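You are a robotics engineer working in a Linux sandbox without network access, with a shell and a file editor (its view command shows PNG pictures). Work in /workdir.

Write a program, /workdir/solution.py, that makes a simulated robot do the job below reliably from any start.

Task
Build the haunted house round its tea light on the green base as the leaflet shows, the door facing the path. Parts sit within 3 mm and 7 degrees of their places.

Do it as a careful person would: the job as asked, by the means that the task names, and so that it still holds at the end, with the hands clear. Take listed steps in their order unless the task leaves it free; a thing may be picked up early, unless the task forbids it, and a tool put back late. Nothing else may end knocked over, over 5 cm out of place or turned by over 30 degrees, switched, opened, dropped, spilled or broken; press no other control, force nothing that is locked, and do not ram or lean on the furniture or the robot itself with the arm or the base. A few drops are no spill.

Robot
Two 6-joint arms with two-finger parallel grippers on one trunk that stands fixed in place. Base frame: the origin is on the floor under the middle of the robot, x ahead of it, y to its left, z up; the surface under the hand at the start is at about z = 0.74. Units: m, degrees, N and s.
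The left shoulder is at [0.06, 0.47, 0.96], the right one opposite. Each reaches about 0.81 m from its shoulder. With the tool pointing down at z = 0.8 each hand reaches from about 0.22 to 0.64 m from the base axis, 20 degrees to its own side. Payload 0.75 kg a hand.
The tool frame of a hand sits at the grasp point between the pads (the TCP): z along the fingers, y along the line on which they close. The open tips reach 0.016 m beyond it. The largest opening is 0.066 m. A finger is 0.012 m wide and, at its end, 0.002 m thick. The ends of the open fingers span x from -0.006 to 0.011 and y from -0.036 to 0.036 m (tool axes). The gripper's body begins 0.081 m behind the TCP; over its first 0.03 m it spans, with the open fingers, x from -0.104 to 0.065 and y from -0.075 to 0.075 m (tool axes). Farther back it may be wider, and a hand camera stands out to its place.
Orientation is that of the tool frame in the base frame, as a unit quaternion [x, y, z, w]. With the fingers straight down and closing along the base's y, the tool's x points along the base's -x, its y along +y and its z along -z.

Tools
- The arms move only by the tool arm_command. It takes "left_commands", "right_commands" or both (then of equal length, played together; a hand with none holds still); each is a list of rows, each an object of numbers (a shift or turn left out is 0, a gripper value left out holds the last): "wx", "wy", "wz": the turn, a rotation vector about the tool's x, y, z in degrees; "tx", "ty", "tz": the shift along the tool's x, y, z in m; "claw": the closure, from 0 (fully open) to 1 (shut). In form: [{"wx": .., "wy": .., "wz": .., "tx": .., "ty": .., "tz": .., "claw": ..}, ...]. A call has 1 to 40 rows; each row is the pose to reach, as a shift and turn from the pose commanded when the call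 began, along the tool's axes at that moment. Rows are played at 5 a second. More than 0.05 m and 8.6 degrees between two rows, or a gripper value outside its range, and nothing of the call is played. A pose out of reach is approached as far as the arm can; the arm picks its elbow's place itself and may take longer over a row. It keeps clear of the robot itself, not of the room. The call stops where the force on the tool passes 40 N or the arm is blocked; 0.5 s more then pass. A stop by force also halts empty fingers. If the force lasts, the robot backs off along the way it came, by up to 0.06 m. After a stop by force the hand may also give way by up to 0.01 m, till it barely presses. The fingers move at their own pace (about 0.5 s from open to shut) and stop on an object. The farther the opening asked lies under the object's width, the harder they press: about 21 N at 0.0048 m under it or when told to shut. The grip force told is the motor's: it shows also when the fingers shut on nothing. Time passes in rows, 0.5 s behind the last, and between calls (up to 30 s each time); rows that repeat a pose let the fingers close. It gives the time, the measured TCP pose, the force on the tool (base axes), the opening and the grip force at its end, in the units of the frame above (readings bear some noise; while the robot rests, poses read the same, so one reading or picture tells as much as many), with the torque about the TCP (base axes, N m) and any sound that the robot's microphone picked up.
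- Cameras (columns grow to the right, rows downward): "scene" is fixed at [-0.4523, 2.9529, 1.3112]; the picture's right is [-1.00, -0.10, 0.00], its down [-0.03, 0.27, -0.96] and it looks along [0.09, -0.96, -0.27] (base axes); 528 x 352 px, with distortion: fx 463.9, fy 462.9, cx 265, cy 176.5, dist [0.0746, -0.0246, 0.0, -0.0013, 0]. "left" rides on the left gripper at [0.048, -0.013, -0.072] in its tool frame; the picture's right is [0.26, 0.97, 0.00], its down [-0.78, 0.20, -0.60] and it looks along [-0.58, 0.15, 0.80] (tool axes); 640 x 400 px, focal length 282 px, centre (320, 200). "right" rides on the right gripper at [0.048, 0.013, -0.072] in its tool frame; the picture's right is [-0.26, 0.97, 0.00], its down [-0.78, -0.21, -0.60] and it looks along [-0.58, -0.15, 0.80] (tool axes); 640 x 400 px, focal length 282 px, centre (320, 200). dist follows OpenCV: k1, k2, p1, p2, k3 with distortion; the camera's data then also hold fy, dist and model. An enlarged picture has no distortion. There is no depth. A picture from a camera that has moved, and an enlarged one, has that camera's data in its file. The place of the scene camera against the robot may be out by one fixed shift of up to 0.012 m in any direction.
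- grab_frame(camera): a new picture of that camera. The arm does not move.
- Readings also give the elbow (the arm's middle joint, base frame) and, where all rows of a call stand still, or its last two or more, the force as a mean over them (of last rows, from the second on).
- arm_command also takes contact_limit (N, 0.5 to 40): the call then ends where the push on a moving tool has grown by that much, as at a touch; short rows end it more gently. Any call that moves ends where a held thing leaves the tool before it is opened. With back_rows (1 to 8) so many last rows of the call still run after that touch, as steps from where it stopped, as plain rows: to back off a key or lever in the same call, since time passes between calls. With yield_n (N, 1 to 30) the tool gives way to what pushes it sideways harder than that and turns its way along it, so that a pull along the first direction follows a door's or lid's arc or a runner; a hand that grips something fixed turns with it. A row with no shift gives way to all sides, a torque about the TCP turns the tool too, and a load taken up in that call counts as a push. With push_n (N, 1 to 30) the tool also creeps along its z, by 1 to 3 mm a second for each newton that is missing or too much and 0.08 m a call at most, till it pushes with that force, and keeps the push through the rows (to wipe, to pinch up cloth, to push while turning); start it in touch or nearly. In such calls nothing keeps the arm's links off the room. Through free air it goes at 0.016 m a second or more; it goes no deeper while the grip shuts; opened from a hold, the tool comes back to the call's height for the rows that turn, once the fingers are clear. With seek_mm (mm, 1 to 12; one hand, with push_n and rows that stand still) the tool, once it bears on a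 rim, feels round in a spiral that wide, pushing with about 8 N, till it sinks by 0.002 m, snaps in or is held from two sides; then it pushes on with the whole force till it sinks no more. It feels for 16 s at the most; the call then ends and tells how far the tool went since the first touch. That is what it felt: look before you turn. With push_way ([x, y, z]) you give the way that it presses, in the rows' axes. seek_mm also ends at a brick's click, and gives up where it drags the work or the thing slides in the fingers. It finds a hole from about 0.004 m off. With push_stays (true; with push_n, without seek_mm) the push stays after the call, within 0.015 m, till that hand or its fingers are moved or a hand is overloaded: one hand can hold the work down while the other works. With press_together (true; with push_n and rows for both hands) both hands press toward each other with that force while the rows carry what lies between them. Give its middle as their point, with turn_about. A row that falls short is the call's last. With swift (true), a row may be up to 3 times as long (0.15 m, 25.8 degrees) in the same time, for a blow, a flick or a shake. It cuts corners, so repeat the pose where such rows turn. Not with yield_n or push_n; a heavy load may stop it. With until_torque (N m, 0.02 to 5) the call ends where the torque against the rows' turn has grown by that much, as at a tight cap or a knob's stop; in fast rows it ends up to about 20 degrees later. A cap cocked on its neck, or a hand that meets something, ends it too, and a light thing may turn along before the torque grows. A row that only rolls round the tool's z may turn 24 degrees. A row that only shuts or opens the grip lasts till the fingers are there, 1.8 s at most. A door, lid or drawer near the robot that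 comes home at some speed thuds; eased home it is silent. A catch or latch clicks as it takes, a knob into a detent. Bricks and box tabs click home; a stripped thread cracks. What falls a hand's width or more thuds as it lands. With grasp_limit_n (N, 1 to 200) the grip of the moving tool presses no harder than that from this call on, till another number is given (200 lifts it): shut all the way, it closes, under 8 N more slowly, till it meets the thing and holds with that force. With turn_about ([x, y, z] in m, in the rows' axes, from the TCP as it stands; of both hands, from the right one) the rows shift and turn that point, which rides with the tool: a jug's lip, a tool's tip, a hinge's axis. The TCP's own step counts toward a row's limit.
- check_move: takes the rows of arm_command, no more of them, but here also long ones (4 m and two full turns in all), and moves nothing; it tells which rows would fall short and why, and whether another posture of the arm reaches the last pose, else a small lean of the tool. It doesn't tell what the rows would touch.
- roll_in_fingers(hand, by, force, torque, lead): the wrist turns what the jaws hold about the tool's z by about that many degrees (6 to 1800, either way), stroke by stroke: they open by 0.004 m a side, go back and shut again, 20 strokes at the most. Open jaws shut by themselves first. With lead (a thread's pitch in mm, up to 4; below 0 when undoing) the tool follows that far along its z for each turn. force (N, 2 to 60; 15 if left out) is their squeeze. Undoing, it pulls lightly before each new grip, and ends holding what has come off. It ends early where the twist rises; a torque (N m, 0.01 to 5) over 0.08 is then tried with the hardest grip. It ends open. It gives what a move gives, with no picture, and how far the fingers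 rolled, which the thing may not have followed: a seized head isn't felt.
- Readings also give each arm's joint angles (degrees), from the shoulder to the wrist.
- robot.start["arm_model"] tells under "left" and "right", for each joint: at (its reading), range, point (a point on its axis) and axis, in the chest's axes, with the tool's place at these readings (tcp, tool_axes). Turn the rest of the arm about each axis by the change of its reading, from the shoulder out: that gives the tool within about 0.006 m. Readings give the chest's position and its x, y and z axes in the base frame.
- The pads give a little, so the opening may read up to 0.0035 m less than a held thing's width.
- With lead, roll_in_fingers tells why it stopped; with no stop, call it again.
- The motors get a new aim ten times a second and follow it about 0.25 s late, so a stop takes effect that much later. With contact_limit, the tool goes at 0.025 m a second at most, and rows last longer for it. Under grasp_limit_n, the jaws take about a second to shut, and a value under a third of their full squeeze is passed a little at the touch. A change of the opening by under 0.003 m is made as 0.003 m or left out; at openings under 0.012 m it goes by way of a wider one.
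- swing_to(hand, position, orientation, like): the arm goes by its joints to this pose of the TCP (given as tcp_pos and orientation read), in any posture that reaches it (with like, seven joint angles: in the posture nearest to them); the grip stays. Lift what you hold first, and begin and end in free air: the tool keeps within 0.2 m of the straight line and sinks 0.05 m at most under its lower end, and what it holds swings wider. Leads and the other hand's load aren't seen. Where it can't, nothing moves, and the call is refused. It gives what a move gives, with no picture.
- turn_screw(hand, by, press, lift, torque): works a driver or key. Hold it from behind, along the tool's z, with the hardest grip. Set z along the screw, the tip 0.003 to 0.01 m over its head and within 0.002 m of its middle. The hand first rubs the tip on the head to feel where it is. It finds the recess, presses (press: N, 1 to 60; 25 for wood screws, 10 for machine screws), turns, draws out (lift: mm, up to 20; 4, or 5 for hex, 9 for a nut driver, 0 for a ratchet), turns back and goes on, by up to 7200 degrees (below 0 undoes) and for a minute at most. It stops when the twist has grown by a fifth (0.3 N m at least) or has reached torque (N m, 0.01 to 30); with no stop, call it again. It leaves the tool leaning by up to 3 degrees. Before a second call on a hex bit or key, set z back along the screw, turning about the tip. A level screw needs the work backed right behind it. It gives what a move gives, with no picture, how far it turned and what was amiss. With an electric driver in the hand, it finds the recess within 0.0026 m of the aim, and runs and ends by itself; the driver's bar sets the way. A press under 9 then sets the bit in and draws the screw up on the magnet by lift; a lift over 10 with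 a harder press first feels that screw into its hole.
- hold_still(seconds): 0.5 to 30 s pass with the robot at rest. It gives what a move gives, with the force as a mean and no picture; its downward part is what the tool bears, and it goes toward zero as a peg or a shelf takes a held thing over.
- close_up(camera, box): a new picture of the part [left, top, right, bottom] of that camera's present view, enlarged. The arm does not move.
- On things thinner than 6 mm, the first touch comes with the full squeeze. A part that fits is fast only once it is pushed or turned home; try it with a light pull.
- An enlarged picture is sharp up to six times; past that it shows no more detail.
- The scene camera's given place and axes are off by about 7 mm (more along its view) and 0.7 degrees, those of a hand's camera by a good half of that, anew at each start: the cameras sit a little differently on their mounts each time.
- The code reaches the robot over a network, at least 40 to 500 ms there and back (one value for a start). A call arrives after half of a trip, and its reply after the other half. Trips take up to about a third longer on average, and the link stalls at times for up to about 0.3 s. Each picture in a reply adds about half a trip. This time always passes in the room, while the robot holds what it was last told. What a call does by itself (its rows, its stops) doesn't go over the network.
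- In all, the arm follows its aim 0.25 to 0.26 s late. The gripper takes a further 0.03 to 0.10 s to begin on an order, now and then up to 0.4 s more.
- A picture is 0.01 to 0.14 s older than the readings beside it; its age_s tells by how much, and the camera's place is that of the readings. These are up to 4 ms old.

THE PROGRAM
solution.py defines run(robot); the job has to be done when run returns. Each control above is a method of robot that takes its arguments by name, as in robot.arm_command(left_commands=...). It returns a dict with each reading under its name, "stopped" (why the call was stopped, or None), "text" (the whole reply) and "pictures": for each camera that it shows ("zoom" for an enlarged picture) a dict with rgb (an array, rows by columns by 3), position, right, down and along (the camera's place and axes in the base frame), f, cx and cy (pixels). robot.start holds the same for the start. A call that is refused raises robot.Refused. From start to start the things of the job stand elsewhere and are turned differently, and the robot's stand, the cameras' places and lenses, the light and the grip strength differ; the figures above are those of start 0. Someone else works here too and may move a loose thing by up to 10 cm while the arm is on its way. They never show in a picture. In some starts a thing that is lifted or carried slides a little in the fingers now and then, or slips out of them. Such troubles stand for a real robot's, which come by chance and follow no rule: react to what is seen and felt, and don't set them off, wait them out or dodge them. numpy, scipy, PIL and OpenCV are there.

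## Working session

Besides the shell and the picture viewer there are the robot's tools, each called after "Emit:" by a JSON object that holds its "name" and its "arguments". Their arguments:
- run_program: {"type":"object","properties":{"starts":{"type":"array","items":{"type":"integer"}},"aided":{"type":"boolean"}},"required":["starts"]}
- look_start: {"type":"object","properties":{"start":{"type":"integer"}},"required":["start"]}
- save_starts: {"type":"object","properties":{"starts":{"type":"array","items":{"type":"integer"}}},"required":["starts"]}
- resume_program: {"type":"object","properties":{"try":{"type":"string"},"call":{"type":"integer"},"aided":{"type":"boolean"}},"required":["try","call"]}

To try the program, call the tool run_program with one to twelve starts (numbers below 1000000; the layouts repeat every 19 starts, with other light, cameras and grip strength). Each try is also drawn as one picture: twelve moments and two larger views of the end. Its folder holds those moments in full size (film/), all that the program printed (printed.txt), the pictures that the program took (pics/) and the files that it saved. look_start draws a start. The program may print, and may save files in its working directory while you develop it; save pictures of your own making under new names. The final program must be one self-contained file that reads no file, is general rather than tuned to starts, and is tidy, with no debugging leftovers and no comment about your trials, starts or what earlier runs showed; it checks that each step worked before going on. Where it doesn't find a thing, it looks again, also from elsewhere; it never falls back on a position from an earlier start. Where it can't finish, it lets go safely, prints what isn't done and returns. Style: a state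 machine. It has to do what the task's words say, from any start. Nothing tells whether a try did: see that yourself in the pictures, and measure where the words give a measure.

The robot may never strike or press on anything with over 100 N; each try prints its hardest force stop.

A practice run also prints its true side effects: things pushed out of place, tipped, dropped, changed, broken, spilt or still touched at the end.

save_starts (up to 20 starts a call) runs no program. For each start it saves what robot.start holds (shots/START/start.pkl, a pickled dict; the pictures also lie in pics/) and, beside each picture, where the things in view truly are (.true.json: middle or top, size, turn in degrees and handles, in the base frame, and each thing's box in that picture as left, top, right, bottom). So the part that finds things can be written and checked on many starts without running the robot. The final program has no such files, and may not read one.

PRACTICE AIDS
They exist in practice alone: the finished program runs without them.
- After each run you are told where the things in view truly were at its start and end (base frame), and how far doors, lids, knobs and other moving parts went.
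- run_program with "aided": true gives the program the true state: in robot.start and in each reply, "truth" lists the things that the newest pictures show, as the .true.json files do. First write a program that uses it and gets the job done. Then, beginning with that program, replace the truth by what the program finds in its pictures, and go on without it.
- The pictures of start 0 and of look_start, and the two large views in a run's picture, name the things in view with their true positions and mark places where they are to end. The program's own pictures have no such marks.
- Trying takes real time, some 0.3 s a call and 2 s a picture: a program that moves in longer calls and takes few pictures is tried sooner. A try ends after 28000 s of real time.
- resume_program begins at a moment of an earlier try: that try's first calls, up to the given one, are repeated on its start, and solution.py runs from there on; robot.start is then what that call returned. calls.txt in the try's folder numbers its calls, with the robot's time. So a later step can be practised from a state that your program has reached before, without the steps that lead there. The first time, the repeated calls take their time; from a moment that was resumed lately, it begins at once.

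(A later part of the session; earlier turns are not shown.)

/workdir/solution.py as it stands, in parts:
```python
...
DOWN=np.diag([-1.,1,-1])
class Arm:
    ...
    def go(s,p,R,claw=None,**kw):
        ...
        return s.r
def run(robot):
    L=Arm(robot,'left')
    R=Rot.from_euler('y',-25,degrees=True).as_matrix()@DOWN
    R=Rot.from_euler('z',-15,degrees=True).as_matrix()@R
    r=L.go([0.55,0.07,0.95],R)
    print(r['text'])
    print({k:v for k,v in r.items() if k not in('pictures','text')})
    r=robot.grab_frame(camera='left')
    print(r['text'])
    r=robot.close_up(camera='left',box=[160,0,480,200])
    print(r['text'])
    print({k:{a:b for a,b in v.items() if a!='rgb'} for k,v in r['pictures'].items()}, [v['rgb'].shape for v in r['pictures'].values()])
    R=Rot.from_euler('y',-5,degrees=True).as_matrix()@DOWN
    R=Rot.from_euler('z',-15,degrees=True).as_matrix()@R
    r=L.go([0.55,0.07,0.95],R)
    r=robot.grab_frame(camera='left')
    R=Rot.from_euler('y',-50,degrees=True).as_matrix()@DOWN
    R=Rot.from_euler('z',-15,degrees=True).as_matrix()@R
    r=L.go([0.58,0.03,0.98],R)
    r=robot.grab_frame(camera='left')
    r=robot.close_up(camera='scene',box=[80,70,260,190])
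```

Emit:
{"name": "run_program", "arguments": {"starts": [0], "aided": true}}

```text
start 0: the program ran to its end; ended at 6 s after 8 calls; force stops 0; side effects: none; picture: runs/003_start0/film.png
truly, at the start (base frame, m): graveyard base middle [0.544, -0.031, 0.749], turned -17.0 degrees; battery tea light middle [0.339, 0.034, 0.758], turned -8.0 degrees; window wall middle [0.452, 0.202, 0.776], turned -103.0 degrees; window wall middle [0.421, 0.209, 0.776], turned -103.0 degrees; window wall middle [0.39, 0.216, 0.776], turned -103.0 degrees; door wall middle [0.359, 0.223, 0.776], turned -103.0 degrees; grooved corner post middle [0.506, -0.182, 0.782], turned -90.0 degrees; grooved corner post middle [0.506, -0.226, 0.782], turned -90.0 degrees; grooved corner post middle [0.506, -0.27, 0.782], turned -90.0 degrees; grooved corner post middle [0.506, -0.314, 0.782], turned -90.0 degrees; upper storey middle [0.563, 0.179, 0.768], turned -67.0 degrees; slate roof middle [0.36, 0.329, 0.758], turned -146.0 degrees; chimney middle [0.636, -0.189, 0.756], turned -147.0 degrees; chimney middle [0.309, -0.324, 0.756], turned 71.0 degrees; roof bat middle [0.448, -0.288, 0.775], turned -90.0 degrees; gravestone middle [0.39, -0.192, 0.766], turned -90.0 degrees
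truly, at the end (base frame, m): graveyard base middle [0.544, -0.031, 0.749], turned -17.0 degrees; battery tea light middle [0.339, 0.034, 0.758], turned -8.0 degrees; window wall middle [0.452, 0.202, 0.776], turned -103.0 degrees; window wall middle [0.421, 0.209, 0.776], turned -103.0 degrees; window wall middle [0.39, 0.216, 0.776], turned -103.0 degrees; door wall middle [0.359, 0.223, 0.776], turned -103.0 degrees; grooved corner post middle [0.506, -0.182, 0.782], turned -90.0 degrees; grooved corner post middle [0.506, -0.226, 0.782], turned -90.0 degrees; grooved corner post middle [0.506, -0.27, 0.782], turned -90.0 degrees; grooved corner post middle [0.506, -0.314, 0.782], turned -90.0 degrees; upper storey middle [0.563, 0.179, 0.768], turned -67.0 degrees; slate roof middle [0.36, 0.329, 0.758], turned -146.0 degrees; chimney middle [0.636, -0.189, 0.756], turned -147.0 degrees; chimney middle [0.309, -0.324, 0.756], turned 71.0 degrees; roof bat middle [0.448, -0.288, 0.775], turned -90.0 degrees; gravestone middle [0.39, -0.192, 0.766], turned -90.0 degrees
4, 0.776]}, {'name': 'window wall', 'centre': [0.452, 0.202, 0.776], 'size': [0.063, 0.005, 0.064], 'yaw': -103.0, 'tilt': 0, 'foot_top_z': [0.744, 0.808]}, {'name': 'window wall', 'centre': [0.421, 0.209, 0.776], 'size': [0.063, 0.005, 0.064], 'yaw': -103.0, 'tilt': 0, 'foot_top_z': [0.744, 0.808]}, {'name': 'window wall', 'centre': [0.39, 0.216, 0.776], 'size': [0.063, 0.005, 0.064], 'yaw': -103.0, 'tilt': 0, 'foot_top_z': [0.744, 0.808]}, {'name': 'door wall', 'centre': [0.359, 0.223, 0.776], 'size': [0.063, 0.005, 0.064], 'yaw': -103.0, 'tilt': 0, 'foot_top_z': [0.744, 0.808]}, {'name': 'grooved corner post', 'centre': [0.506, -0.182, 0.782], 'size': [0.016, 0.016, 0.076], 'yaw': -90.0, 'tilt':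 0, 'foot_top_z': [0.744, 0.82]}, {'name': 'grooved corner post', 'centre': [0.506, -0.226, 0.782], 'size': [0.016, 0.016, 0.076], 'yaw': -90.0, 'tilt': 0, 'foot_top_z': [0.744, 0.82]}, {'name': 'grooved corner post', 'centre': [0.506, -0.27, 0.782], 'size': [0.016, 0.016, 0.076], 'yaw': -90.0, 'tilt': 0, 'foot_top_z': [0.744, 0.82]}, {'name': 'grooved corner post', 'centre': [0.506, -0.314, 0.782], 'size': [0.016, 0.016, 0.076], 'yaw': -90.0, 'tilt': 0, 'foot_top_z': [0.744, 0.82]}, {'name': 'upper storey', 'centre': [0.563, 0.179, 0.768], 'size': [0.1, 0.1, 0.056], 'yaw': -67.0, 'tilt': 0, 'foot_top_z': [0.74, 0.796]}, {'name': 'slate roof', 'centre': [0.36, 0.329, 0.758], 'size': [0.078, 0.056, 0.036], 'yaw': -146.0, 'tilt': 0, 'foot_top_z': [0.74, 0.776]}, {'name': 'chimney', 'centre': [0.636, -0.189, 0.756], 'size': [0.015, 0.015, 0.032], 'yaw': -147.0, 'tilt': 0, 'foot_top_z': [0.74, 0.772]}, {'name': 'chimney', 'centre': [0.309, -0.324, 0.756], 'size': [0.015, 0.015, 0.032], 'yaw': 71.0, 'tilt': 0, 'foot_top_z': [0.74, 0.772]}, {'name': 'roof bat', 'centre': [0.448, -0.288, 0.775], 'size': [0.052, 0.008, 0.062], 'yaw': -90.0, 'tilt': 0, 'foot_top_z': [0.744, 0.806]}, {'name': 'gravestone', 'centre': [0.39, -0.192, 0.766], 'size': [0.026, 0.008, 0.044], 'yaw': -90.0, 'tilt': 0, 'foot_top_z': [0.744, 0.788]}]}
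taken
2.00 times; it has an f, cx and cy of its own
{'zoom': {'position': array([0.4728, 0.076 , 0.9998]), 'right': array([ 0.0274,  0.9943, -0.1039]), 'down': array([0.4975, 0.0766, 0.8641]), 'along': array([ 0.867 , -0.0754, -0.4924]), 'f': 563.6, 'cx': 320.0, 'cy': 400.0, 'age_s': 0.028}} [(400, 640, 3)]
go [0.55 0.07 0.95] err [-0.4 -1.4  5.6] [ -3.57 -12.75  -0.13] None []
go [0.58 0.03 0.98] err [ -8.    4.9 -15.9] [ -1.09 -10.7    0.12] None []
```

```bash
cd /workdir/runs/003_start0; ls -R; cat calls.txt; cut -c1-400 printed.txt
```

```text
.:
calls.txt
film
film.png
pics
printed.txt
solution.py

./film:
00_0s.png
01_0s.png
02_0s.png
03_6s.png
04_6s.png
05_6s.png
06_6s.png
07_6s.png
08_6s.png
09_6s.png
10_6s.png
11_6s.png

./pics:
000_left.json
000_left.png
000_right.json
000_right.png
000_scene.json
000_scene.png
002_left.json
002_left.png
003_zoom.json
003_zoom.png
005_left.json
005_left.png
008_left.json
008_left.png
009_zoom.json
009_zoom.png
1 2.2 s arm_command
2 2.3 s grab_frame
3 2.4 s close_up
4 3.5 s arm_command
5 3.6 s grab_frame
6 5.9 s arm_command
7 6.0 s grab_frame
8 6.1 s close_up
go [0.55 0.07 0.95] err [-1.9 -0.5  3.9] [ 0.24  0.63 -0.03] None []
time_s: 2.2
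left_tcp_pos: [0.5481, 0.0695, 0.9539]
left_orientation: [0.128, 0.969, -0.027, 0.209]
left_contact_force: [-0.5, 1.0, 0.1]
left_mean force: [-3.9, 3.63, -0.36]
left_ft_torque: [0.02, 0.08, 0.04]
left_width: 0.066
left_grip_force: 0.0
left_joint angles: [42.9, 46.2, 0.0, 41.6, -11.8, 70.8, 29.5]
left_elbow: [0.249, 0.2952, 1.125]
right_tcp_pos: [0.3453, -0.2372, 1.0706]
right_orientation: [0.0, 1.0, -0.004, -0.004]
right_contact_force: [0.6, 0.4, 0.0]
right_mean force: [0.16, 0.62, 0.48]
right_ft_torque: [0.02, 0.03, -0.03]
right_width: 0.066
right_grip_force: 0.1
right_joint angles: [39.3, 2.2, 0.0, 85.4, -0.1, 93.1, 39.2]
right_elbow: [0.115, -0.4249, 1.258]
left joints allow a turn about the tool's z of: [200.0, -140.0]
chest position: [-0.0, -0.0, 0.96]
chest axes: [[1.0, 0.0, 0.0], [0.0, 1.0, 0.0], [0.0, 0.0, 1.0]]
{'stopped': None, 'time_s': 2.2, 'left_tcp_pos': [0.5481, 0.0695, 0.9539], 'left_orientation': [0.128, 0.969, -0.027, 0.209], 'left_contact_force': [-0.5, 1.0, 0.1], 'left_mean force': [-3.9, 3.63, -0.36], 'left_ft_torque': [0.02, 0.08, 0.04], 'left_width': 0.066, 'left_grip_force': 0.0, 'left_joint angles': [42.9, 46.2, 0.0, 41.6, -11.8, 70.8, 29.5], 'left_elbow': [0.249, 0.2952, 1.125], 'right_t
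taken
2.00 times; it has an f, cx and cy of its own
{'zoom': {'position': array([0.4728, 0.076 , 0.9998]), 'right': array([ 0.0274,  0.9943, -0.1039]), 'down': array([0.4975, 0.0766, 0.8641]), 'along': array([ 0.867 , -0.0754, -0.4924]), 'f': 563.6, 'cx': 320.0, 'cy': 400.0, 'age_s': 0.028}} [(400, 640, 3)]
go [0.55 0.07 0.95] err [-0.4 -1.4  5.6] [ -3.57 -12.75  -0.13] None []
go [0.58 0.03 0.98] err [ -8.    4.9 -15.9] [ -1.09 -10.7    0.12] None []
```

View /workdir/runs/003_start0/film.png

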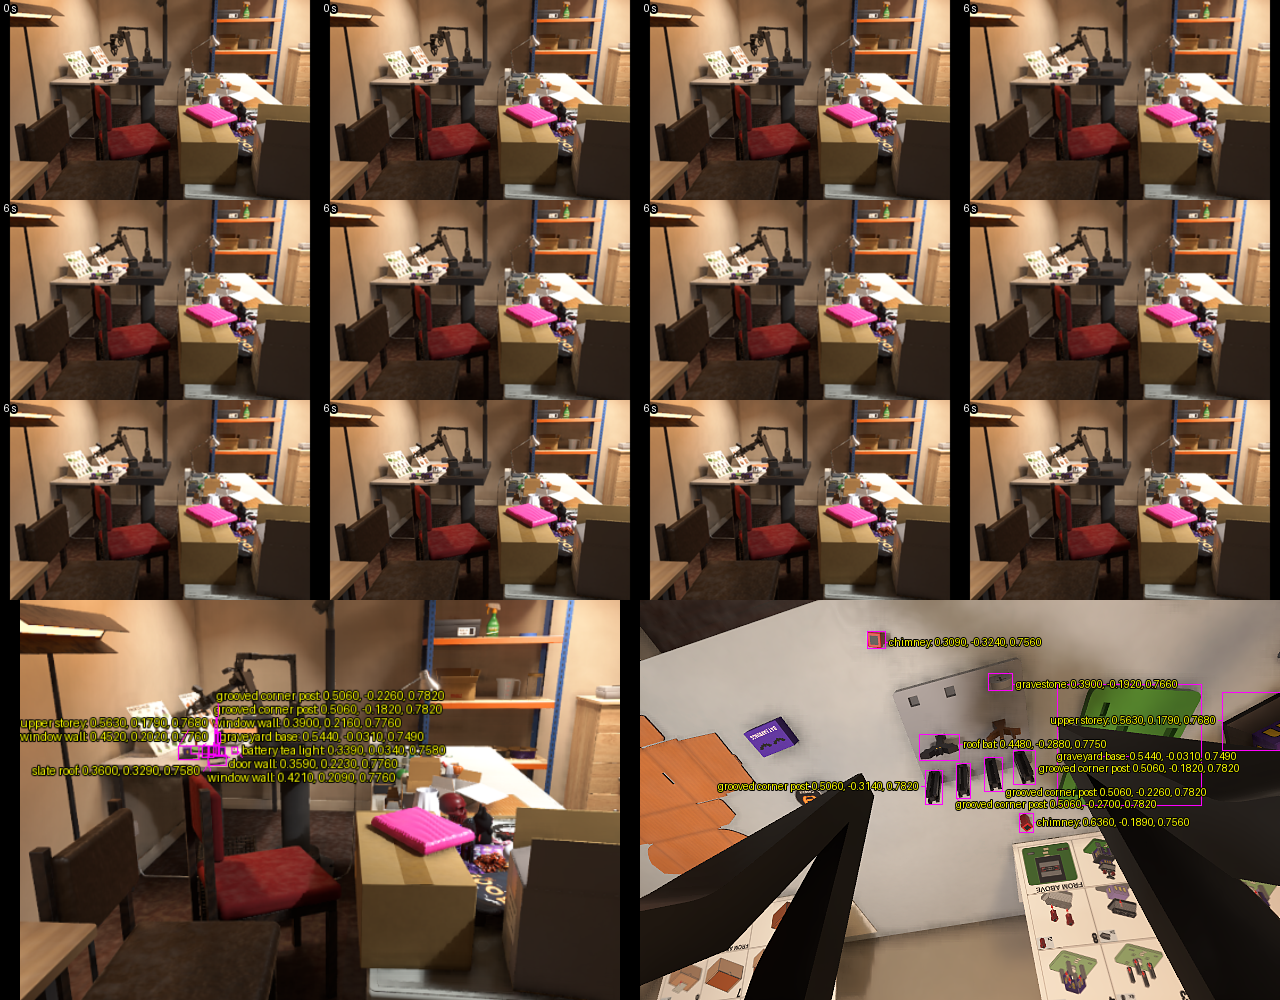

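```bash
cd /workdir/runs/003_start0/pics; python3 -c "
from PIL import Image
im=Image.new('RGB',(1280,800))
for i,n in enumerate(['002_left','003_zoom','008_left','009_zoom']):
    a=Image.open(n+'.png')
    if i<3:a=a.rotate(180)
    im.paste(a,(640*(i%2),400*(i//2)))
im.save('/workdir/pics/a.png')"
```

```text
(no output)
```

View /workdir/pics/a.png

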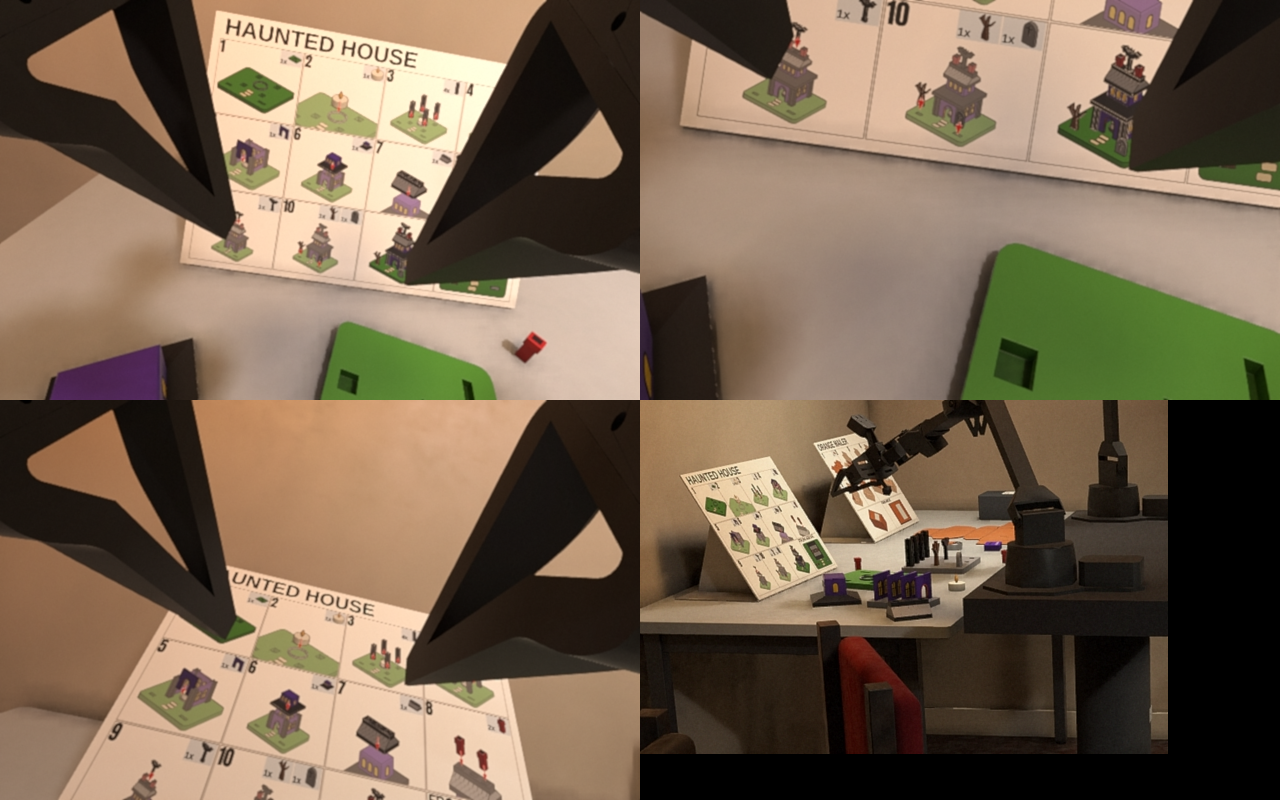

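```bash
cd /workdir; python3 - <<'EOF'
s=open('solution.py').read()
s=s[:s.index('def run(robot)')]
s+='''
def run(robot):
    L=Arm(robot,'left')
    R=Rot.from_euler('y',-25,degrees=True).as_matrix()@DOWN
    R=Rot.from_euler('z',-15,degrees=True).as_matrix()@R
    r=L.go([0.55,0.07,0.95],R)
    def z(cx,cy,w):
        robot.close_up(camera='left',box=[cx-w//2,cy-int(w*5/16),cx+w//2,cy+int(w*5/16)])
    z(345,305,176); z(345,235,176); z(260,290,150); z(260,220,150); z(325,160,150)
    R=Rot.from_euler('y',-35,degrees=True).as_matrix()@DOWN
    R=Rot.from_euler('z',-35,degrees=True).as_matrix()@R
    r=L.go([0.57,0.02,0.98],R)
    robot.grab_frame(camera='left')
    robot.close_up(camera='left',box=[160,0,480,200])
    robot.close_up(camera='left',box=[160,100,480,300])
    robot.close_up(camera='scene',box=[125,100,213,159])
'''
open('solution.py','w').write(s)
EOF
```

```text
(no output)
```

Emit:
{"name": "run_program", "arguments": {"starts": [0]}}

```text
start 0: the program ran to its end; ended at 5 s after 11 calls; force stops 0; side effects: none; picture: runs/004_start0/film.png
truly, at the start (base frame, m): graveyard base middle [0.544, -0.031, 0.749], turned -17.0 degrees; battery tea light middle [0.339, 0.034, 0.758], turned -8.0 degrees; window wall middle [0.452, 0.202, 0.776], turned -103.0 degrees; window wall middle [0.421, 0.209, 0.776], turned -103.0 degrees; window wall middle [0.39, 0.216, 0.776], turned -103.0 degrees; door wall middle [0.359, 0.223, 0.776], turned -103.0 degrees; grooved corner post middle [0.506, -0.182, 0.782], turned -90.0 degrees; grooved corner post middle [0.506, -0.226, 0.782], turned -90.0 degrees; grooved corner post middle [0.506, -0.27, 0.782], turned -90.0 degrees; grooved corner post middle [0.506, -0.314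, 0.782], turned -90.0 degrees; upper storey middle [0.563, 0.179, 0.768], turned -67.0 degrees; slate roof middle [0.36, 0.329, 0.758], turned -146.0 degrees; chimney middle [0.636, -0.189, 0.756], turned -147.0 degrees; chimney middle [0.309, -0.324, 0.756], turned 71.0 degrees; roof bat middle [0.448, -0.288, 0.775], turned -90.0 degrees; gravestone middle [0.39, -0.192, 0.766], turned -90.0 degrees
truly, at the end (base frame, m): graveyard base middle [0.544, -0.031, 0.749], turned -17.0 degrees; battery tea light middle [0.339, 0.034, 0.758], turned -8.0 degrees; window wall middle [0.452, 0.202, 0.776], turned -103.0 degrees; window wall middle [0.421, 0.209, 0.776], turned -103.0 degrees; window wall middle [0.39, 0.216, 0.776], turned -103.0 degrees; door wall middle [0.359, 0.223, 0.776], turned -103.0 degrees; grooved corner post middle [0.506, -0.182, 0.782], turned -90.0 degrees; grooved corner post middle [0.506, -0.226, 0.782], turned -90.0 degrees; grooved corner post middle [0.506, -0.27, 0.782], turned -90.0 degrees; grooved corner post middle [0.506, -0.314, 0.782], turned -90.0 degrees; upper storey middle [0.563, 0.179, 0.768], turned -67.0 degrees; slate roof middle [0.36, 0.329, 0.758], turned -146.0 degrees; chimney middle [0.636, -0.189, 0.756], turned -147.0 degrees; chimney middle [0.309, -0.324, 0.756], turned 71.0 degrees; roof bat middle [0.448, -0.288, 0.775], turned -90.0 degrees; gravestone middle [0.39, -0.192, 0.766], turned -90.0 degrees
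go [0.55 0.07 0.95] err [-2.2  0.8  4.1] [0.28 0.51 0.21] None []
go [0.57 0.02 0.98] err [-1.7  0.1  2.2] [0.5  0.33 0.1 ] None []
```

```bash
cd /workdir; cat > dev/mont.py <<'EOF'
import sys,glob,os
from PIL import Image, ImageDraw
# usage: mont.py out cols scale rot files...
out,cols,sc,rot=sys.argv[1],int(sys.argv[2]),float(sys.argv[3]),int(sys.argv[4]); fs=sys.argv[5:]
W,H=int(640*sc),int(400*sc)
im=Image.new('RGB',(W*cols,H*((len(fs)+cols-1)//cols)))
for i,f in enumerate(fs):
    a=Image.open(f).convert('RGB')
    if rot:a=a.rotate(rot)
    k=min(W/a.width,H/a.height)
    a=a.resize((int(a.width*k),int(a.height*k)),Image.LANCZOS)
    ImageDraw.Draw(a).text((3,3),os.path.basename(f)[:-4],fill=(0,255,255))
    im.paste(a,(W*(i%cols),H*(i//cols)))
im.save(out)
EOF
ls runs/004_start0/pics/*.png; cd runs/004_start0/pics; python3 /workdir/dev/mont.py /workdir/pics/a.png 2 1 180 $(ls *zoom.png | head -7) 009_left.png
```

```text
runs/004_start0/pics/000_left.png
runs/004_start0/pics/000_right.png
runs/004_start0/pics/000_scene.png
runs/004_start0/pics/002_zoom.png
runs/004_start0/pics/003_zoom.png
runs/004_start0/pics/004_zoom.png
runs/004_start0/pics/005_zoom.png
runs/004_start0/pics/006_zoom.png
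runs/004_start0/pics/008_left.png
runs/004_start0/pics/009_zoom.png
runs/004_start0/pics/010_zoom.png
runs/004_start0/pics/011_zoom.pngTraceback (most recent call last):
  File "/workdir/dev/mont.py", line 8, in <module>
    a=Image.open(f).convert('RGB')
      ~~~~~~~~~~^^^
    fp = builtins.open(filename, "rb")
FileNotFoundError: [Errno 2] No such file or directory: '009_left.png'
```

View /workdir/pics/a.png

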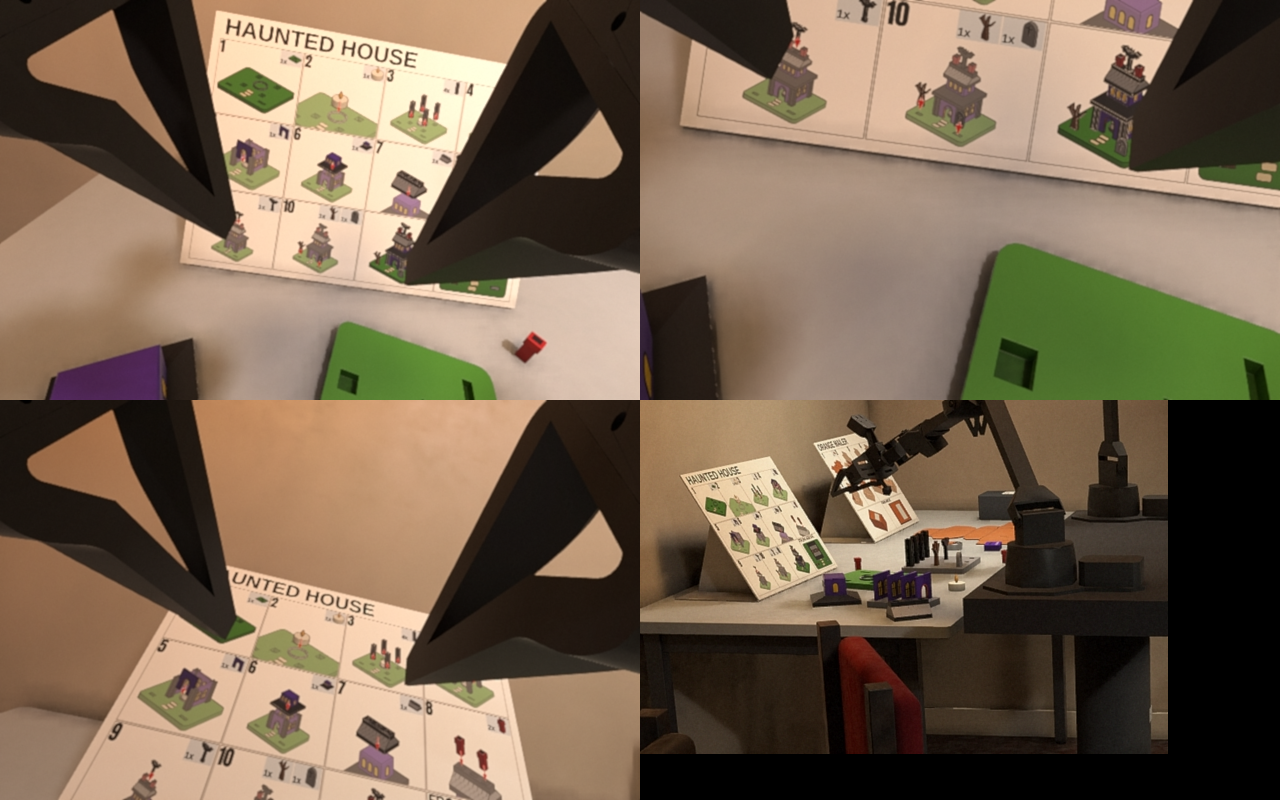

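```bash
cd /workdir/runs/004_start0/pics; python3 /workdir/dev/mont.py /workdir/pics/a.png 2 1 180 00[2-6]_zoom.png 009_zoom.png 010_zoom.png 008_left.png
```

```text
(no output)
```

View /workdir/pics/a.png

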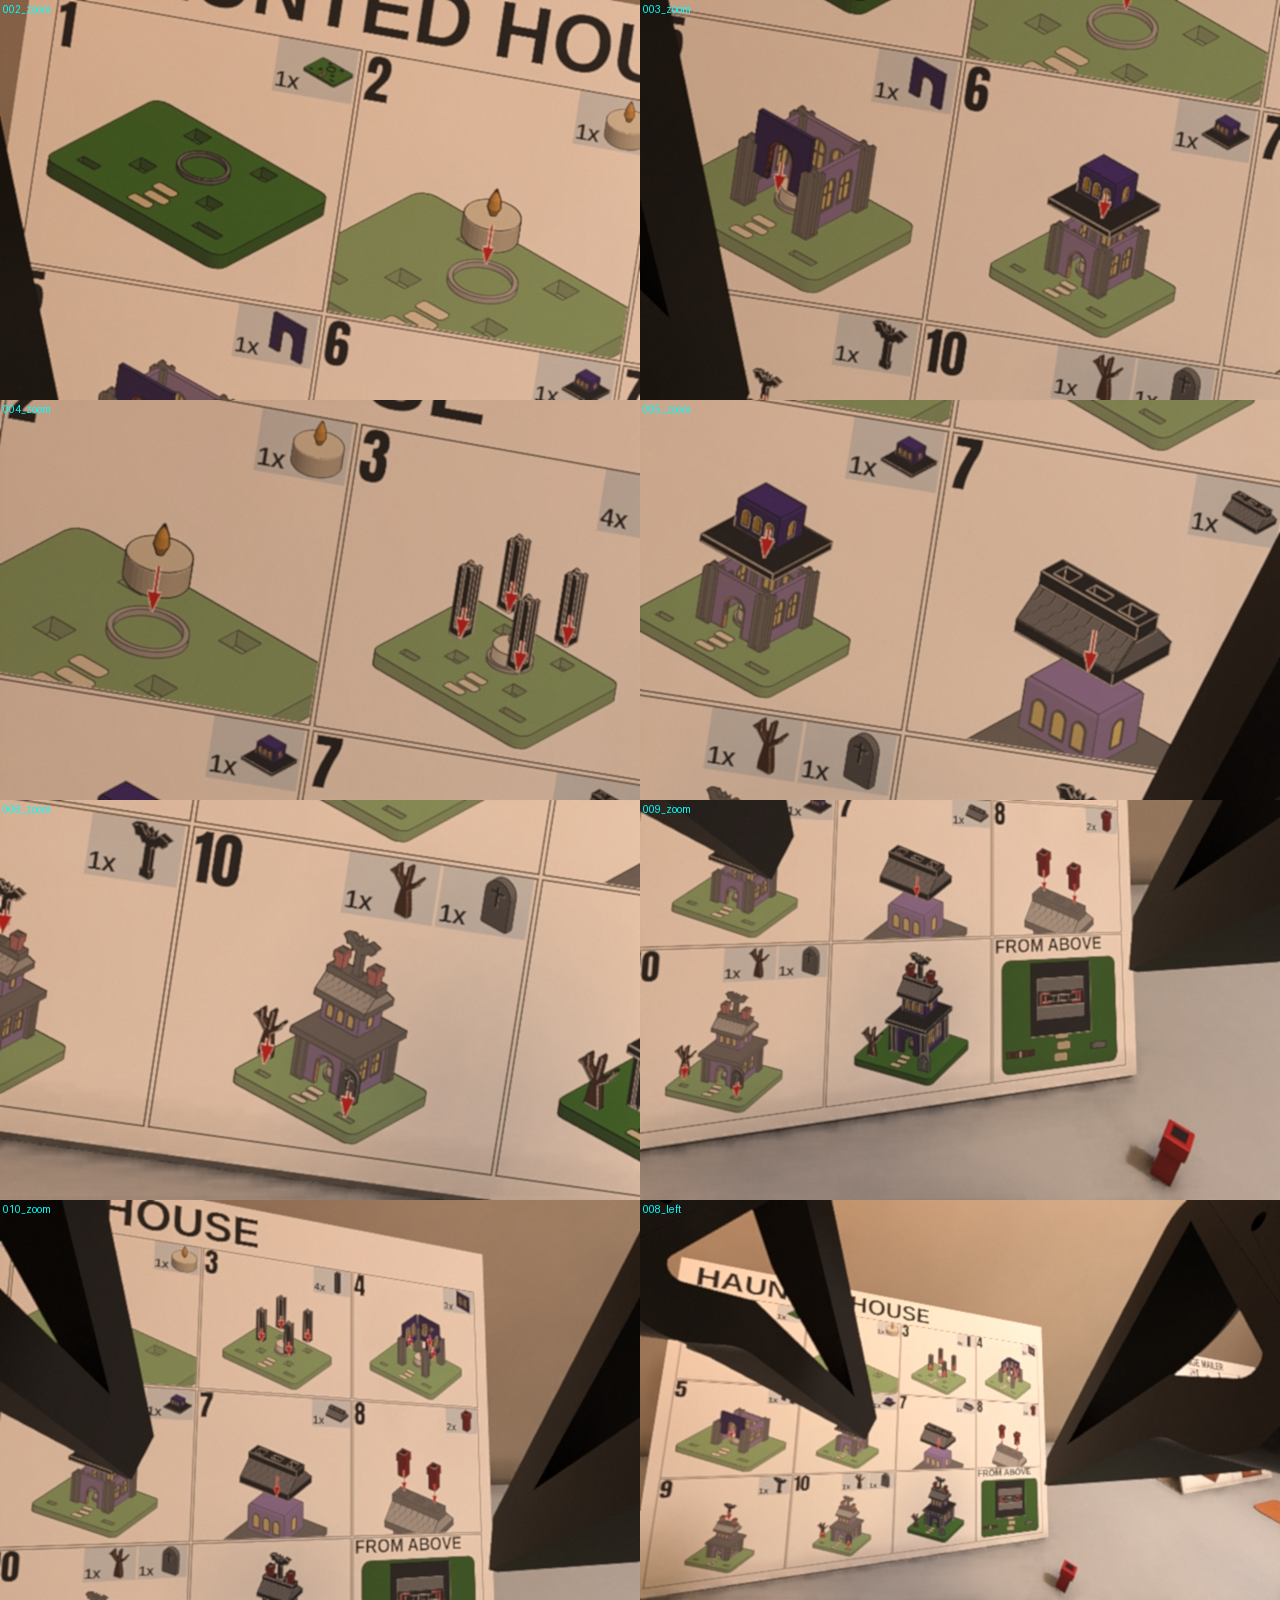

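```bash
cd /workdir
cat > dev/kin.py <<'EOF'
import numpy as np
from scipy.spatial.transform import Rotation as Rot
UPPER, UPPER_OFF, FORE, HAND = np.hypot(0.3, 0.06), np.arctan2(0.06, 0.3), 0.3, 0.2
SHOULDER = {'left': np.array([0.06, 0.47, 0.96]), 'right': np.array([0.06, -0.47, 0.96])}
SIGN = {'left': -1.0, 'right': 1.0}
DOWN = np.diag([-1.0, 1.0, -1.0])
def rx(a): c, s = np.cos(a), np.sin(a); return np.array([[1, 0, 0], [0, c, -s], [0, s, c]])
def ry(a): c, s = np.cos(a), np.sin(a); return np.array([[c, 0, s], [0, 1, 0], [-s, 0, c]])
def rz(a): c, s = np.cos(a), np.sin(a); return np.array([[c, -s, 0], [s, c, 0], [0, 0, 1]])
def frame(R, p):
    T = np.eye(4); T[:3, :3] = R; T[:3, 3] = p; return T
def inv(T): return frame(T[:3, :3].T, -T[:3, :3].T @ T[:3, 3])
def fk(h, q):
    """q: azimuth, shoulder, elbow, roll, pitch, roll (rad), all right-handed."""
    A = rz(q[0])
    R = A @ ry(q[1] + q[2])
    w = SHOULDER[h] + A @ ry(q[1] + UPPER_OFF)[:, 2] * UPPER + R[:, 2] * FORE
    R = R @ rz(q[3]) @ ry(q[4]) @ rz(q[5])
    return frame(R, w + HAND * R[:, 2])
def ik(h, T):
    w = T[:3, 3] - HAND * T[:3, 2] - SHOULDER[h]
    r, d = np.hypot(w[0], w[1]), np.linalg.norm(w)
    c = (d * d - UPPER ** 2 - FORE ** 2) / (2 * UPPER * FORE)
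    if abs(c) > 1: return None
    e = np.arccos(c)
    up = np.arctan2(r, w[2]) - np.arctan2(FORE * np.sin(e), UPPER + FORE * c)
    q = [np.arctan2(w[1], w[0]), up - UPPER_OFF, e + UPPER_OFF]
    M = (rz(q[0]) @ ry(q[1] + q[2])).T @ T[:3, :3]
    q += [np.arctan2(M[1, 2], M[0, 2]), np.arccos(np.clip(M[2, 2], -1, 1)), np.arctan2(M[2, 1], -M[2, 0])]
    return np.array(q)
def joints(r, h):
    a = np.radians(r[h + '_joint angles']); s = SIGN[h]
    return np.array([s * a[0], a[1], a[3], s * a[4], a[5], s * a[6]])
def tool(r, h):
    return frame(Rot.from_quat(r[h + '_orientation']).as_matrix(), r[h + '_tcp_pos'])
def rotvec(R): return Rot.from_matrix(R).as_rotvec()
EOF
cd dev; python3 -c "
from kin import *
import pickle
np.set_printoptions(precision=2,suppress=True)
for s in range(6):
    r=pickle.load(open(f'../shots/{s}/start.pkl','rb'))
    for h in ['left','right']:
        T=tool(r,h); F=fk(h,joints(r,h))
        p=r['pictures'][h]; C=frame(np.c_[p['right'],p['down'],p['along']],p['position']); X=inv(T)@C
        print(h,(F[:3,3]-T[:3,3])*1e3,np.degrees(rotvec(F[:3,:3]@T[:3,:3].T)),np.degrees(ik(h,T)-joints(r,h)),X[:3,3]*1e3,np.degrees(rotvec(X[:3,:3])),p['f'],p['cx'],p['cy'],p.get('dist'))
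    print(r['pictures']['scene']['position'],r['pictures']['scene']['f'])
r={'left_tcp_pos': [0.5481, 0.0695, 0.9539], 'left_orientation': [0.128, 0.969, -0.027, 0.209],'left_joint angles': [42.9, 46.2, 0.0, 41.6, -11.8, 70.8, 29.5]}
print(np.degrees(ik('left',tool(r,'left'))))
for s in range(19):
    r=pickle.load(open(f'../shots/{s}/start.pkl','rb')); print(s,r['pictures']['scene']['position'],r['pictures']['scene']['f'],r['pictures']['left']['f'],r['pictures']['right']['f'],r['left_tcp_pos'],r['right_tcp_pos'])
"
```

```text
left [-0.4  -0.49 -0.99] [ 0.14  0.04 -0.1 ] [ 0.09 -0.16  0.07 -0.04 -0.05 -0.01] [ 49.24 -13.07 -72.44] [-31.26 -24.04  72.46] 281.8 320.0 200.0 None
right [ 0.27  0.67 -0.65] [-0.1   0.08  0.1 ] [-0.07 -0.2   0.13  0.02 -0.05  0.03] [ 48.99  13.26 -73.49] [-25.64 -33.48 100.79] 281.8 320.0 200.0 None
[-0.45  2.95  1.31] 463.9
left [ 0.29 -0.08 -0.87] [0.07 0.02 0.1 ] [-0.02 -0.08 -0.04 -0.01  0.05  0.08] [ 47.85 -11.87 -72.04] [-31.21 -23.96  72.4 ] 281.8 320.0 200.0 None
right [0.41 0.34 0.4 ] [-0.01 -0.07  0.  ] [-0.01 -0.1   0.23  0.07 -0.1   0.  ] [ 48.75  13.51 -72.62] [-25.66 -33.44 100.81] 281.8 320.0 200.0 None
[ 0.06 -0.57  1.98] 327.9
left [ 0.53 -0.19 -0.07] [ 0.05 -0.   -0.03] [-0.03 -0.12  0.18 -0.03 -0.09 -0.05] [ 47.76 -11.98 -72.14] [-31.22 -23.97  72.52] 281.8 320.0 200.0 None
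right [ 0.25  0.12 -0.21] [-0.05  0.05  0.08] [ 0.01 -0.11  0.13 -0.   -0.09  0.09] [ 47.54  13.05 -74.06] [-25.6  -33.38 100.8 ] 281.8 320.0 200.0 None
[-0.58  2.68  1.29] 452.5
left [ 0.06 -0.3  -0.22] [ 0.08  0.1  -0.09] [ 0.01 -0.14  0.15  0.02 -0.14 -0.08] [ 48.81 -12.02 -72.31] [-31.23 -23.85  72.42] 281.8 320.0 200.0 None
right [ 0.32  0.43 -0.3 ] [-0.05  0.04  0.1 ] [-0.   -0.16  0.18  0.   -0.08  0.1 ] [ 48.09  13.76 -73.96] [-25.62 -33.31 100.7 ] 281.8 320.0 200.0 None
[-0.96 -0.66  2.2 ] 339.6
left [ 0.34  0.06 -0.58] [ 0.03  0.07 -0.09] [-0.05 -0.1   0.03  0.02 -0.01 -0.14] [ 47.45 -11.97 -72.15] [-31.07 -24.02  72.4 ] 281.8 320.0 200.0 None
right [-0.    0.66 -0.28] [-0.03  0.02  0.1 ] [-0.06 -0.13  0.13  0.01 -0.04  0.04] [ 47.74  12.76 -73.85] [-25.58 -33.44 100.74] 281.8 320.0 200.0 None
[-0.6  -0.38  2.13] 289.9
left [ 0.01 -0.11 -0.62] [0.03 0.1  0.02] [-0.02 -0.09  0.04  0.07 -0.03  0.01] [ 48.56 -11.58 -72.38] [-31.25 -23.97  72.43] 281.8 320.0 200.0 None
right [ 0.19  0.51 -0.01] [0.05 0.01 0.09] [-0.03 -0.07  0.08 -0.04 -0.    0.06] [ 48.04  13.6  -73.88] [-25.81 -33.33 100.8 ] 281.8 320.0 200.0 None
[-0.71 -0.39  2.15] 291.8
[-42.88  46.05  41.82  11.82  70.75 -29.63]
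0 [-0.45  2.95  1.31] 463.9 281.8 281.8 [0.3472, 0.0705, 0.9899] [0.3451, -0.2371, 1.0707]
1 [ 0.06 -0.57  1.98] 327.9 281.8 281.8 [0.274, 0.0952, 1.0647] [0.2726, -0.0977, 1.0758]
2 [-0.58  2.68  1.29] 452.5 281.8 281.8 [0.3398, 0.1001, 0.9752] [0.3857, -0.1602, 0.987]
3 [-0.96 -0.66  2.2 ] 339.6 281.8 281.8 [0.3194, 0.1533, 1.0522] [0.3294, -0.1289, 1.0318]
4 [-0.6  -0.38  2.13] 289.9 281.8 281.8 [0.3716, 0.1915, 1.022] [0.3247, -0.142, 1.045]
5 [-0.71 -0.39  2.15] 291.8 281.8 281.8 [0.3526, 0.0363, 1.0276] [0.3986, -0.2975, 1.0319]
6 [-1.25 -0.21  2.03] 275.3 281.8 281.8 [0.3402, 0.0996, 0.9982] [0.3731, -0.2378, 0.9934]
7 [-0.98 -0.71  2.15] 355.0 281.8 281.8 [0.3656, 0.2031, 1.0353] [0.2828, -0.0633, 1.0515]
8 [-0.99 -0.64  1.59] 284.7 281.8 281.8 [0.2691, 0.1081, 1.0756] [0.3235, -0.1444, 1.0056]
9 [-1.18 -0.75  2.  ] 337.9 281.8 281.8 [0.3363, 0.1115, 1.0357] [0.4373, -0.2808, 0.9929]
10 [-0.15 -0.48  2.18] 333.5 281.8 281.8 [0.33, 0.1277, 0.9887] [0.3361, -0.1111, 1.0141]
11 [-0.95 -0.71  1.55] 294.9 281.8 281.8 [0.3311, 0.1237, 0.9951] [0.3077, -0.1758, 1.0647]
12 [-1.25 -0.6   2.24] 341.4 281.8 281.8 [0.3479, 0.0678, 1.001] [0.3757, -0.3043, 1.0608]
13 [-0.57 -0.75  1.5 ] 324.4 281.8 281.8 [0.3607, 0.2117, 1.0297] [0.3463, -0.0713, 1.0134]
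14 [-0.63 -0.6   1.85] 308.2 281.8 281.8 [0.3211, 0.149, 1.0227] [0.3747, -0.1855, 1.0158]
15 [-0.23 -0.96  1.46] 340.0 281.8 281.8 [0.3365, 0.1105, 1.052] [0.3318, -0.1241, 0.991]
16 [-0.04 -0.88  2.18] 405.7 281.8 281.8 [0.3263, 0.1381, 1.0012] [0.3386, -0.1022, 0.9862]
17 [-0.88 -0.39  2.06] 286.5 281.8 281.8 [0.2871, 0.0445, 1.0811] [0.4127, -0.2715, 0.9952]
18 [-0.81 -0.73  1.59] 301.2 281.8 281.8 [0.341, 0.0959, 1.0396] [0.3482, -0.2313, 1.0008]
```

```bash
cd /workdir; cat > dev/xlib.py <<'EOF'
import pickle, time
LOG=[]
def strip(r):
    d={k:v for k,v in r.items() if k not in ('pictures',)}
    d['pictures']={c:{a:b for a,b in p.items() if a!='rgb'} for c,p in r.get('pictures',{}).items()}
    return d
def rec(tag,r,**kw):
    LOG.append(dict(tag=tag,r=strip(r),**kw)); return r
def dump(): pickle.dump(LOG,open('log.pkl','wb'))
def pose(p,az=0,tilt=0,roll=0):
    return frame(rz(np.radians(az))@ry(-np.radians(tilt))@DOWN@rz(np.radians(roll)),p)
class XArm:
    def __init__(s,robot,h):
        s.robot=robot;s.h=h;s.r=robot.start
        s.cmd=tool(s.r,h); s.cmd[:3,:3]=DOWN
    def swing(s,T):
        s.r=s.robot.swing_to(hand=s.h,position=list(T[:3,3]),orientation=list(Rot.from_matrix(T[:3,:3]).as_quat()))
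        s.cmd=T.copy(); return rec('swing',s.r,h=s.h,cmd=T.copy())
    def go(s,T,claw=None,hold=1,step=0.04,tag='go',**kw):
        assert ik(s.h,T) is not None
        D=inv(s.cmd)@T; d=D[:3,3]; w=np.degrees(rotvec(D[:3,:3]))
        n=int(max(1,np.ceil(np.linalg.norm(d)/step),np.ceil(np.linalg.norm(w)/8)))
        rows=[]
        for i in range(1,n+1):
            a=i/n
            row=dict(tx=d[0]*a,ty=d[1]*a,tz=d[2]*a,wx=w[0]*a,wy=w[1]*a,wz=w[2]*a)
            if claw is not None: row['claw']=claw
            rows.append(row)
        rows+= [rows[-1]]*hold
        s.r=s.robot.arm_command(**{s.h+'_commands':rows},**kw)
        s.cmd=T.copy()
        return rec(tag,s.r,h=s.h,cmd=T.copy())
    def grab(s,tag='grab'):
        return rec(tag,s.robot.grab_frame(camera=s.h),h=s.h,cmd=s.cmd.copy(),last=strip(s.r))
    def zoomat(s,P,k,tag='zoom'):
        X=np.array(CAMX[s.h]); C=tool(s.r,s.h)@X
        c=C[:3,:3].T@(np.array(P)-C[:3,3]); u,v=320+281.8*c[0]/c[2],200+281.8*c[1]/c[2]
        w,hh=320/k,200/k
        u=np.clip(u,w,640-w);v=np.clip(v,hh,400-hh)
        return rec(tag,s.robot.close_up(camera=s.h,box=[int(round(x)) for x in (u-w,v-hh,u+w,v+hh)]),h=s.h,cmd=s.cmd.copy(),last=strip(s.r))
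CAMX={'left':frame(Rot.from_rotvec([-31.22,-23.97,72.44],degrees=True).as_matrix(),[0.048,-0.013,-0.072]),
      'right':frame(Rot.from_rotvec([-25.62,-33.40,100.78],degrees=True).as_matrix(),[0.048,0.013,-0.072])}
EOF
cat > dev/mk.sh <<'EOF'
#!/bin/bash
cd /workdir/dev; cat kin.py xlib.py "$@" > ../solution.py
EOF
chmod +x dev/mk.sh
cat > dev/e1.py <<'EOF'
def run(robot):
    L=XArm(robot,'left')
    T0=pose([0.33,0.13,0.87],-50)
    r=L.swing(T0); print(r['text'])
    r=robot.check_move(left_commands=[dict(tx=0.0,tz=0.01)]); print(r['text'])
    r=robot.check_move(left_commands=[dict(tx=-0.4,tz=0.01)]); print(r['text'])
    r=rec('hold',robot.hold_still(seconds=1),h='left',cmd=T0); 
    r=rec('hold',robot.hold_still(seconds=3),h='left',cmd=T0); 
    q0=ik('left',T0)
    for j in range(6):
        for d in [0.1,0.2,0.3,0.4,0.6,0.8,1.2,1.6,1.2,0.8,0.6,0.4,0.2,0,-0.2,-0.4,-0.8,-1.2,-1.6,-1.2,-0.8,-0.4,0]:
            q=q0.copy(); q[j]+=np.radians(d)
            L.go(fk('left',q),hold=0,tag='j%d'%j)
    for k in range(3): rec('hold',robot.hold_still(seconds=2),h='left',cmd=T0)
    dump()
EOF
dev/mk.sh e1.py
```

```text
(no output)
```

Emit:
{"name": "run_program", "arguments": {"starts": [3]}}

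```text
start 3: the program ran to its end; ended at 147 s after 146 calls; force stops 0; side effects: none; picture: runs/005_start3/film.png
truly, at the start (base frame, m): graveyard base middle [0.329, 0.126, 0.749], turned 114.0 degrees; battery tea light middle [0.372, 0.426, 0.758], turned 29.0 degrees; window wall middle [0.385, 0.33, 0.776], turned -75.0 degrees; window wall middle [0.354, 0.322, 0.776], turned -75.0 degrees; window wall middle [0.323, 0.314, 0.776], turned -75.0 degrees; door wall middle [0.292, 0.305, 0.776], turned -75.0 degrees; grooved corner post middle [0.502, -0.065, 0.782], turned -95.0 degrees; grooved corner post middle [0.499, -0.109, 0.782], turned -95.0 degrees; grooved corner post middle [0.495, -0.153, 0.782], turned -95.0 degrees; grooved corner post middle [0.492, -0.196, 0.782], turned -95.0 degrees; upper storey middle [0.535, 0.275, 0.768], turned 171.0 degrees; slate roof middle [0.582, 0.422, 0.758], turned -11.0 degrees; chimney middle [0.286, -0.175, 0.756], turned -170.0 degrees; roof bat middle [0.436, -0.166, 0.775], turned -95.0 degrees; gravestone middle [0.386, -0.067, 0.766], turned -95.0 degrees; dead tree middle [0.443, -0.081, 0.778], turned -95.0 degrees
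truly, at the end (base frame, m): graveyard base middle [0.329, 0.126, 0.749], turned 114.0 degrees; battery tea light middle [0.372, 0.426, 0.758], turned 29.0 degrees; window wall middle [0.385, 0.33, 0.776], turned -75.0 degrees; window wall middle [0.354, 0.322, 0.776], turned -75.0 degrees; window wall middle [0.323, 0.314, 0.776], turned -75.0 degrees; door wall middle [0.292, 0.305, 0.776], turned -75.0 degrees; grooved corner post middle [0.502, -0.065, 0.782], turned -95.0 degrees; grooved corner post middle [0.499, -0.109, 0.782], turned -95.0 degrees; grooved corner post middle [0.495, -0.153, 0.782], turned -95.0 degrees; grooved corner post middle [0.492, -0.196, 0.782], turned -95.0 degrees; upper storey middle [0.535, 0.275, 0.768], turned 171.0 degrees; slate roof middle [0.582, 0.422, 0.758], turned -11.0 degrees; chimney middle [0.286, -0.175, 0.756], turned -170.0 degrees; roof bat middle [0.436, -0.166, 0.775], turned -95.0 degrees; gravestone middle [0.386, -0.067, 0.766], turned -95.0 degrees; dead tree middle [0.443, -0.081, 0.778], turned -95.0 degrees
time_s: 1.5
left_tcp_pos: [0.3307, 0.1313, 0.8702]
left_orientation: [0.419, 0.908, 0.002, -0.003]
left_contact_force: [1.0, -0.4, 2.4]
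left_ft_torque: [0.04, 0.08, 0.02]
left_width: 0.0659
left_grip_force: 0.0
left_joint angles: [51.4, 22.9, 0.0, 95.6, 0.0, 61.9, 1.8]
left_elbow: [0.1672, 0.3359, 1.2129]
right_tcp_pos: [0.3291, -0.1292, 1.032]
right_orientation: [0.0, 1.0, -0.007, -0.005]
right_contact_force: [-1.6, -1.9, -1.2]
right_ft_torque: [0.06, -0.09, -0.02]
right_width: 0.0659
right_grip_force: 0.0
right_joint angles: [51.7, 15.5, 0.0, 74.7, 0.0, 90.7, 51.6]
right_elbow: [0.145, -0.3619, 1.2332]
chest position: [-0.0, 0.0001, 0.9601]
chest axes: [[1.0, 0.0, 0.0], [0.0, 1.0, 0.0], [0.0, 0.0, 1.0]]
every row is in reach
left hand would fall short: row 1 (row 1: joint 2 at its end (1 is at the shoulder); short by 0.237 m and 0.0 degrees; no clear posture reaches the last pose from here)
```

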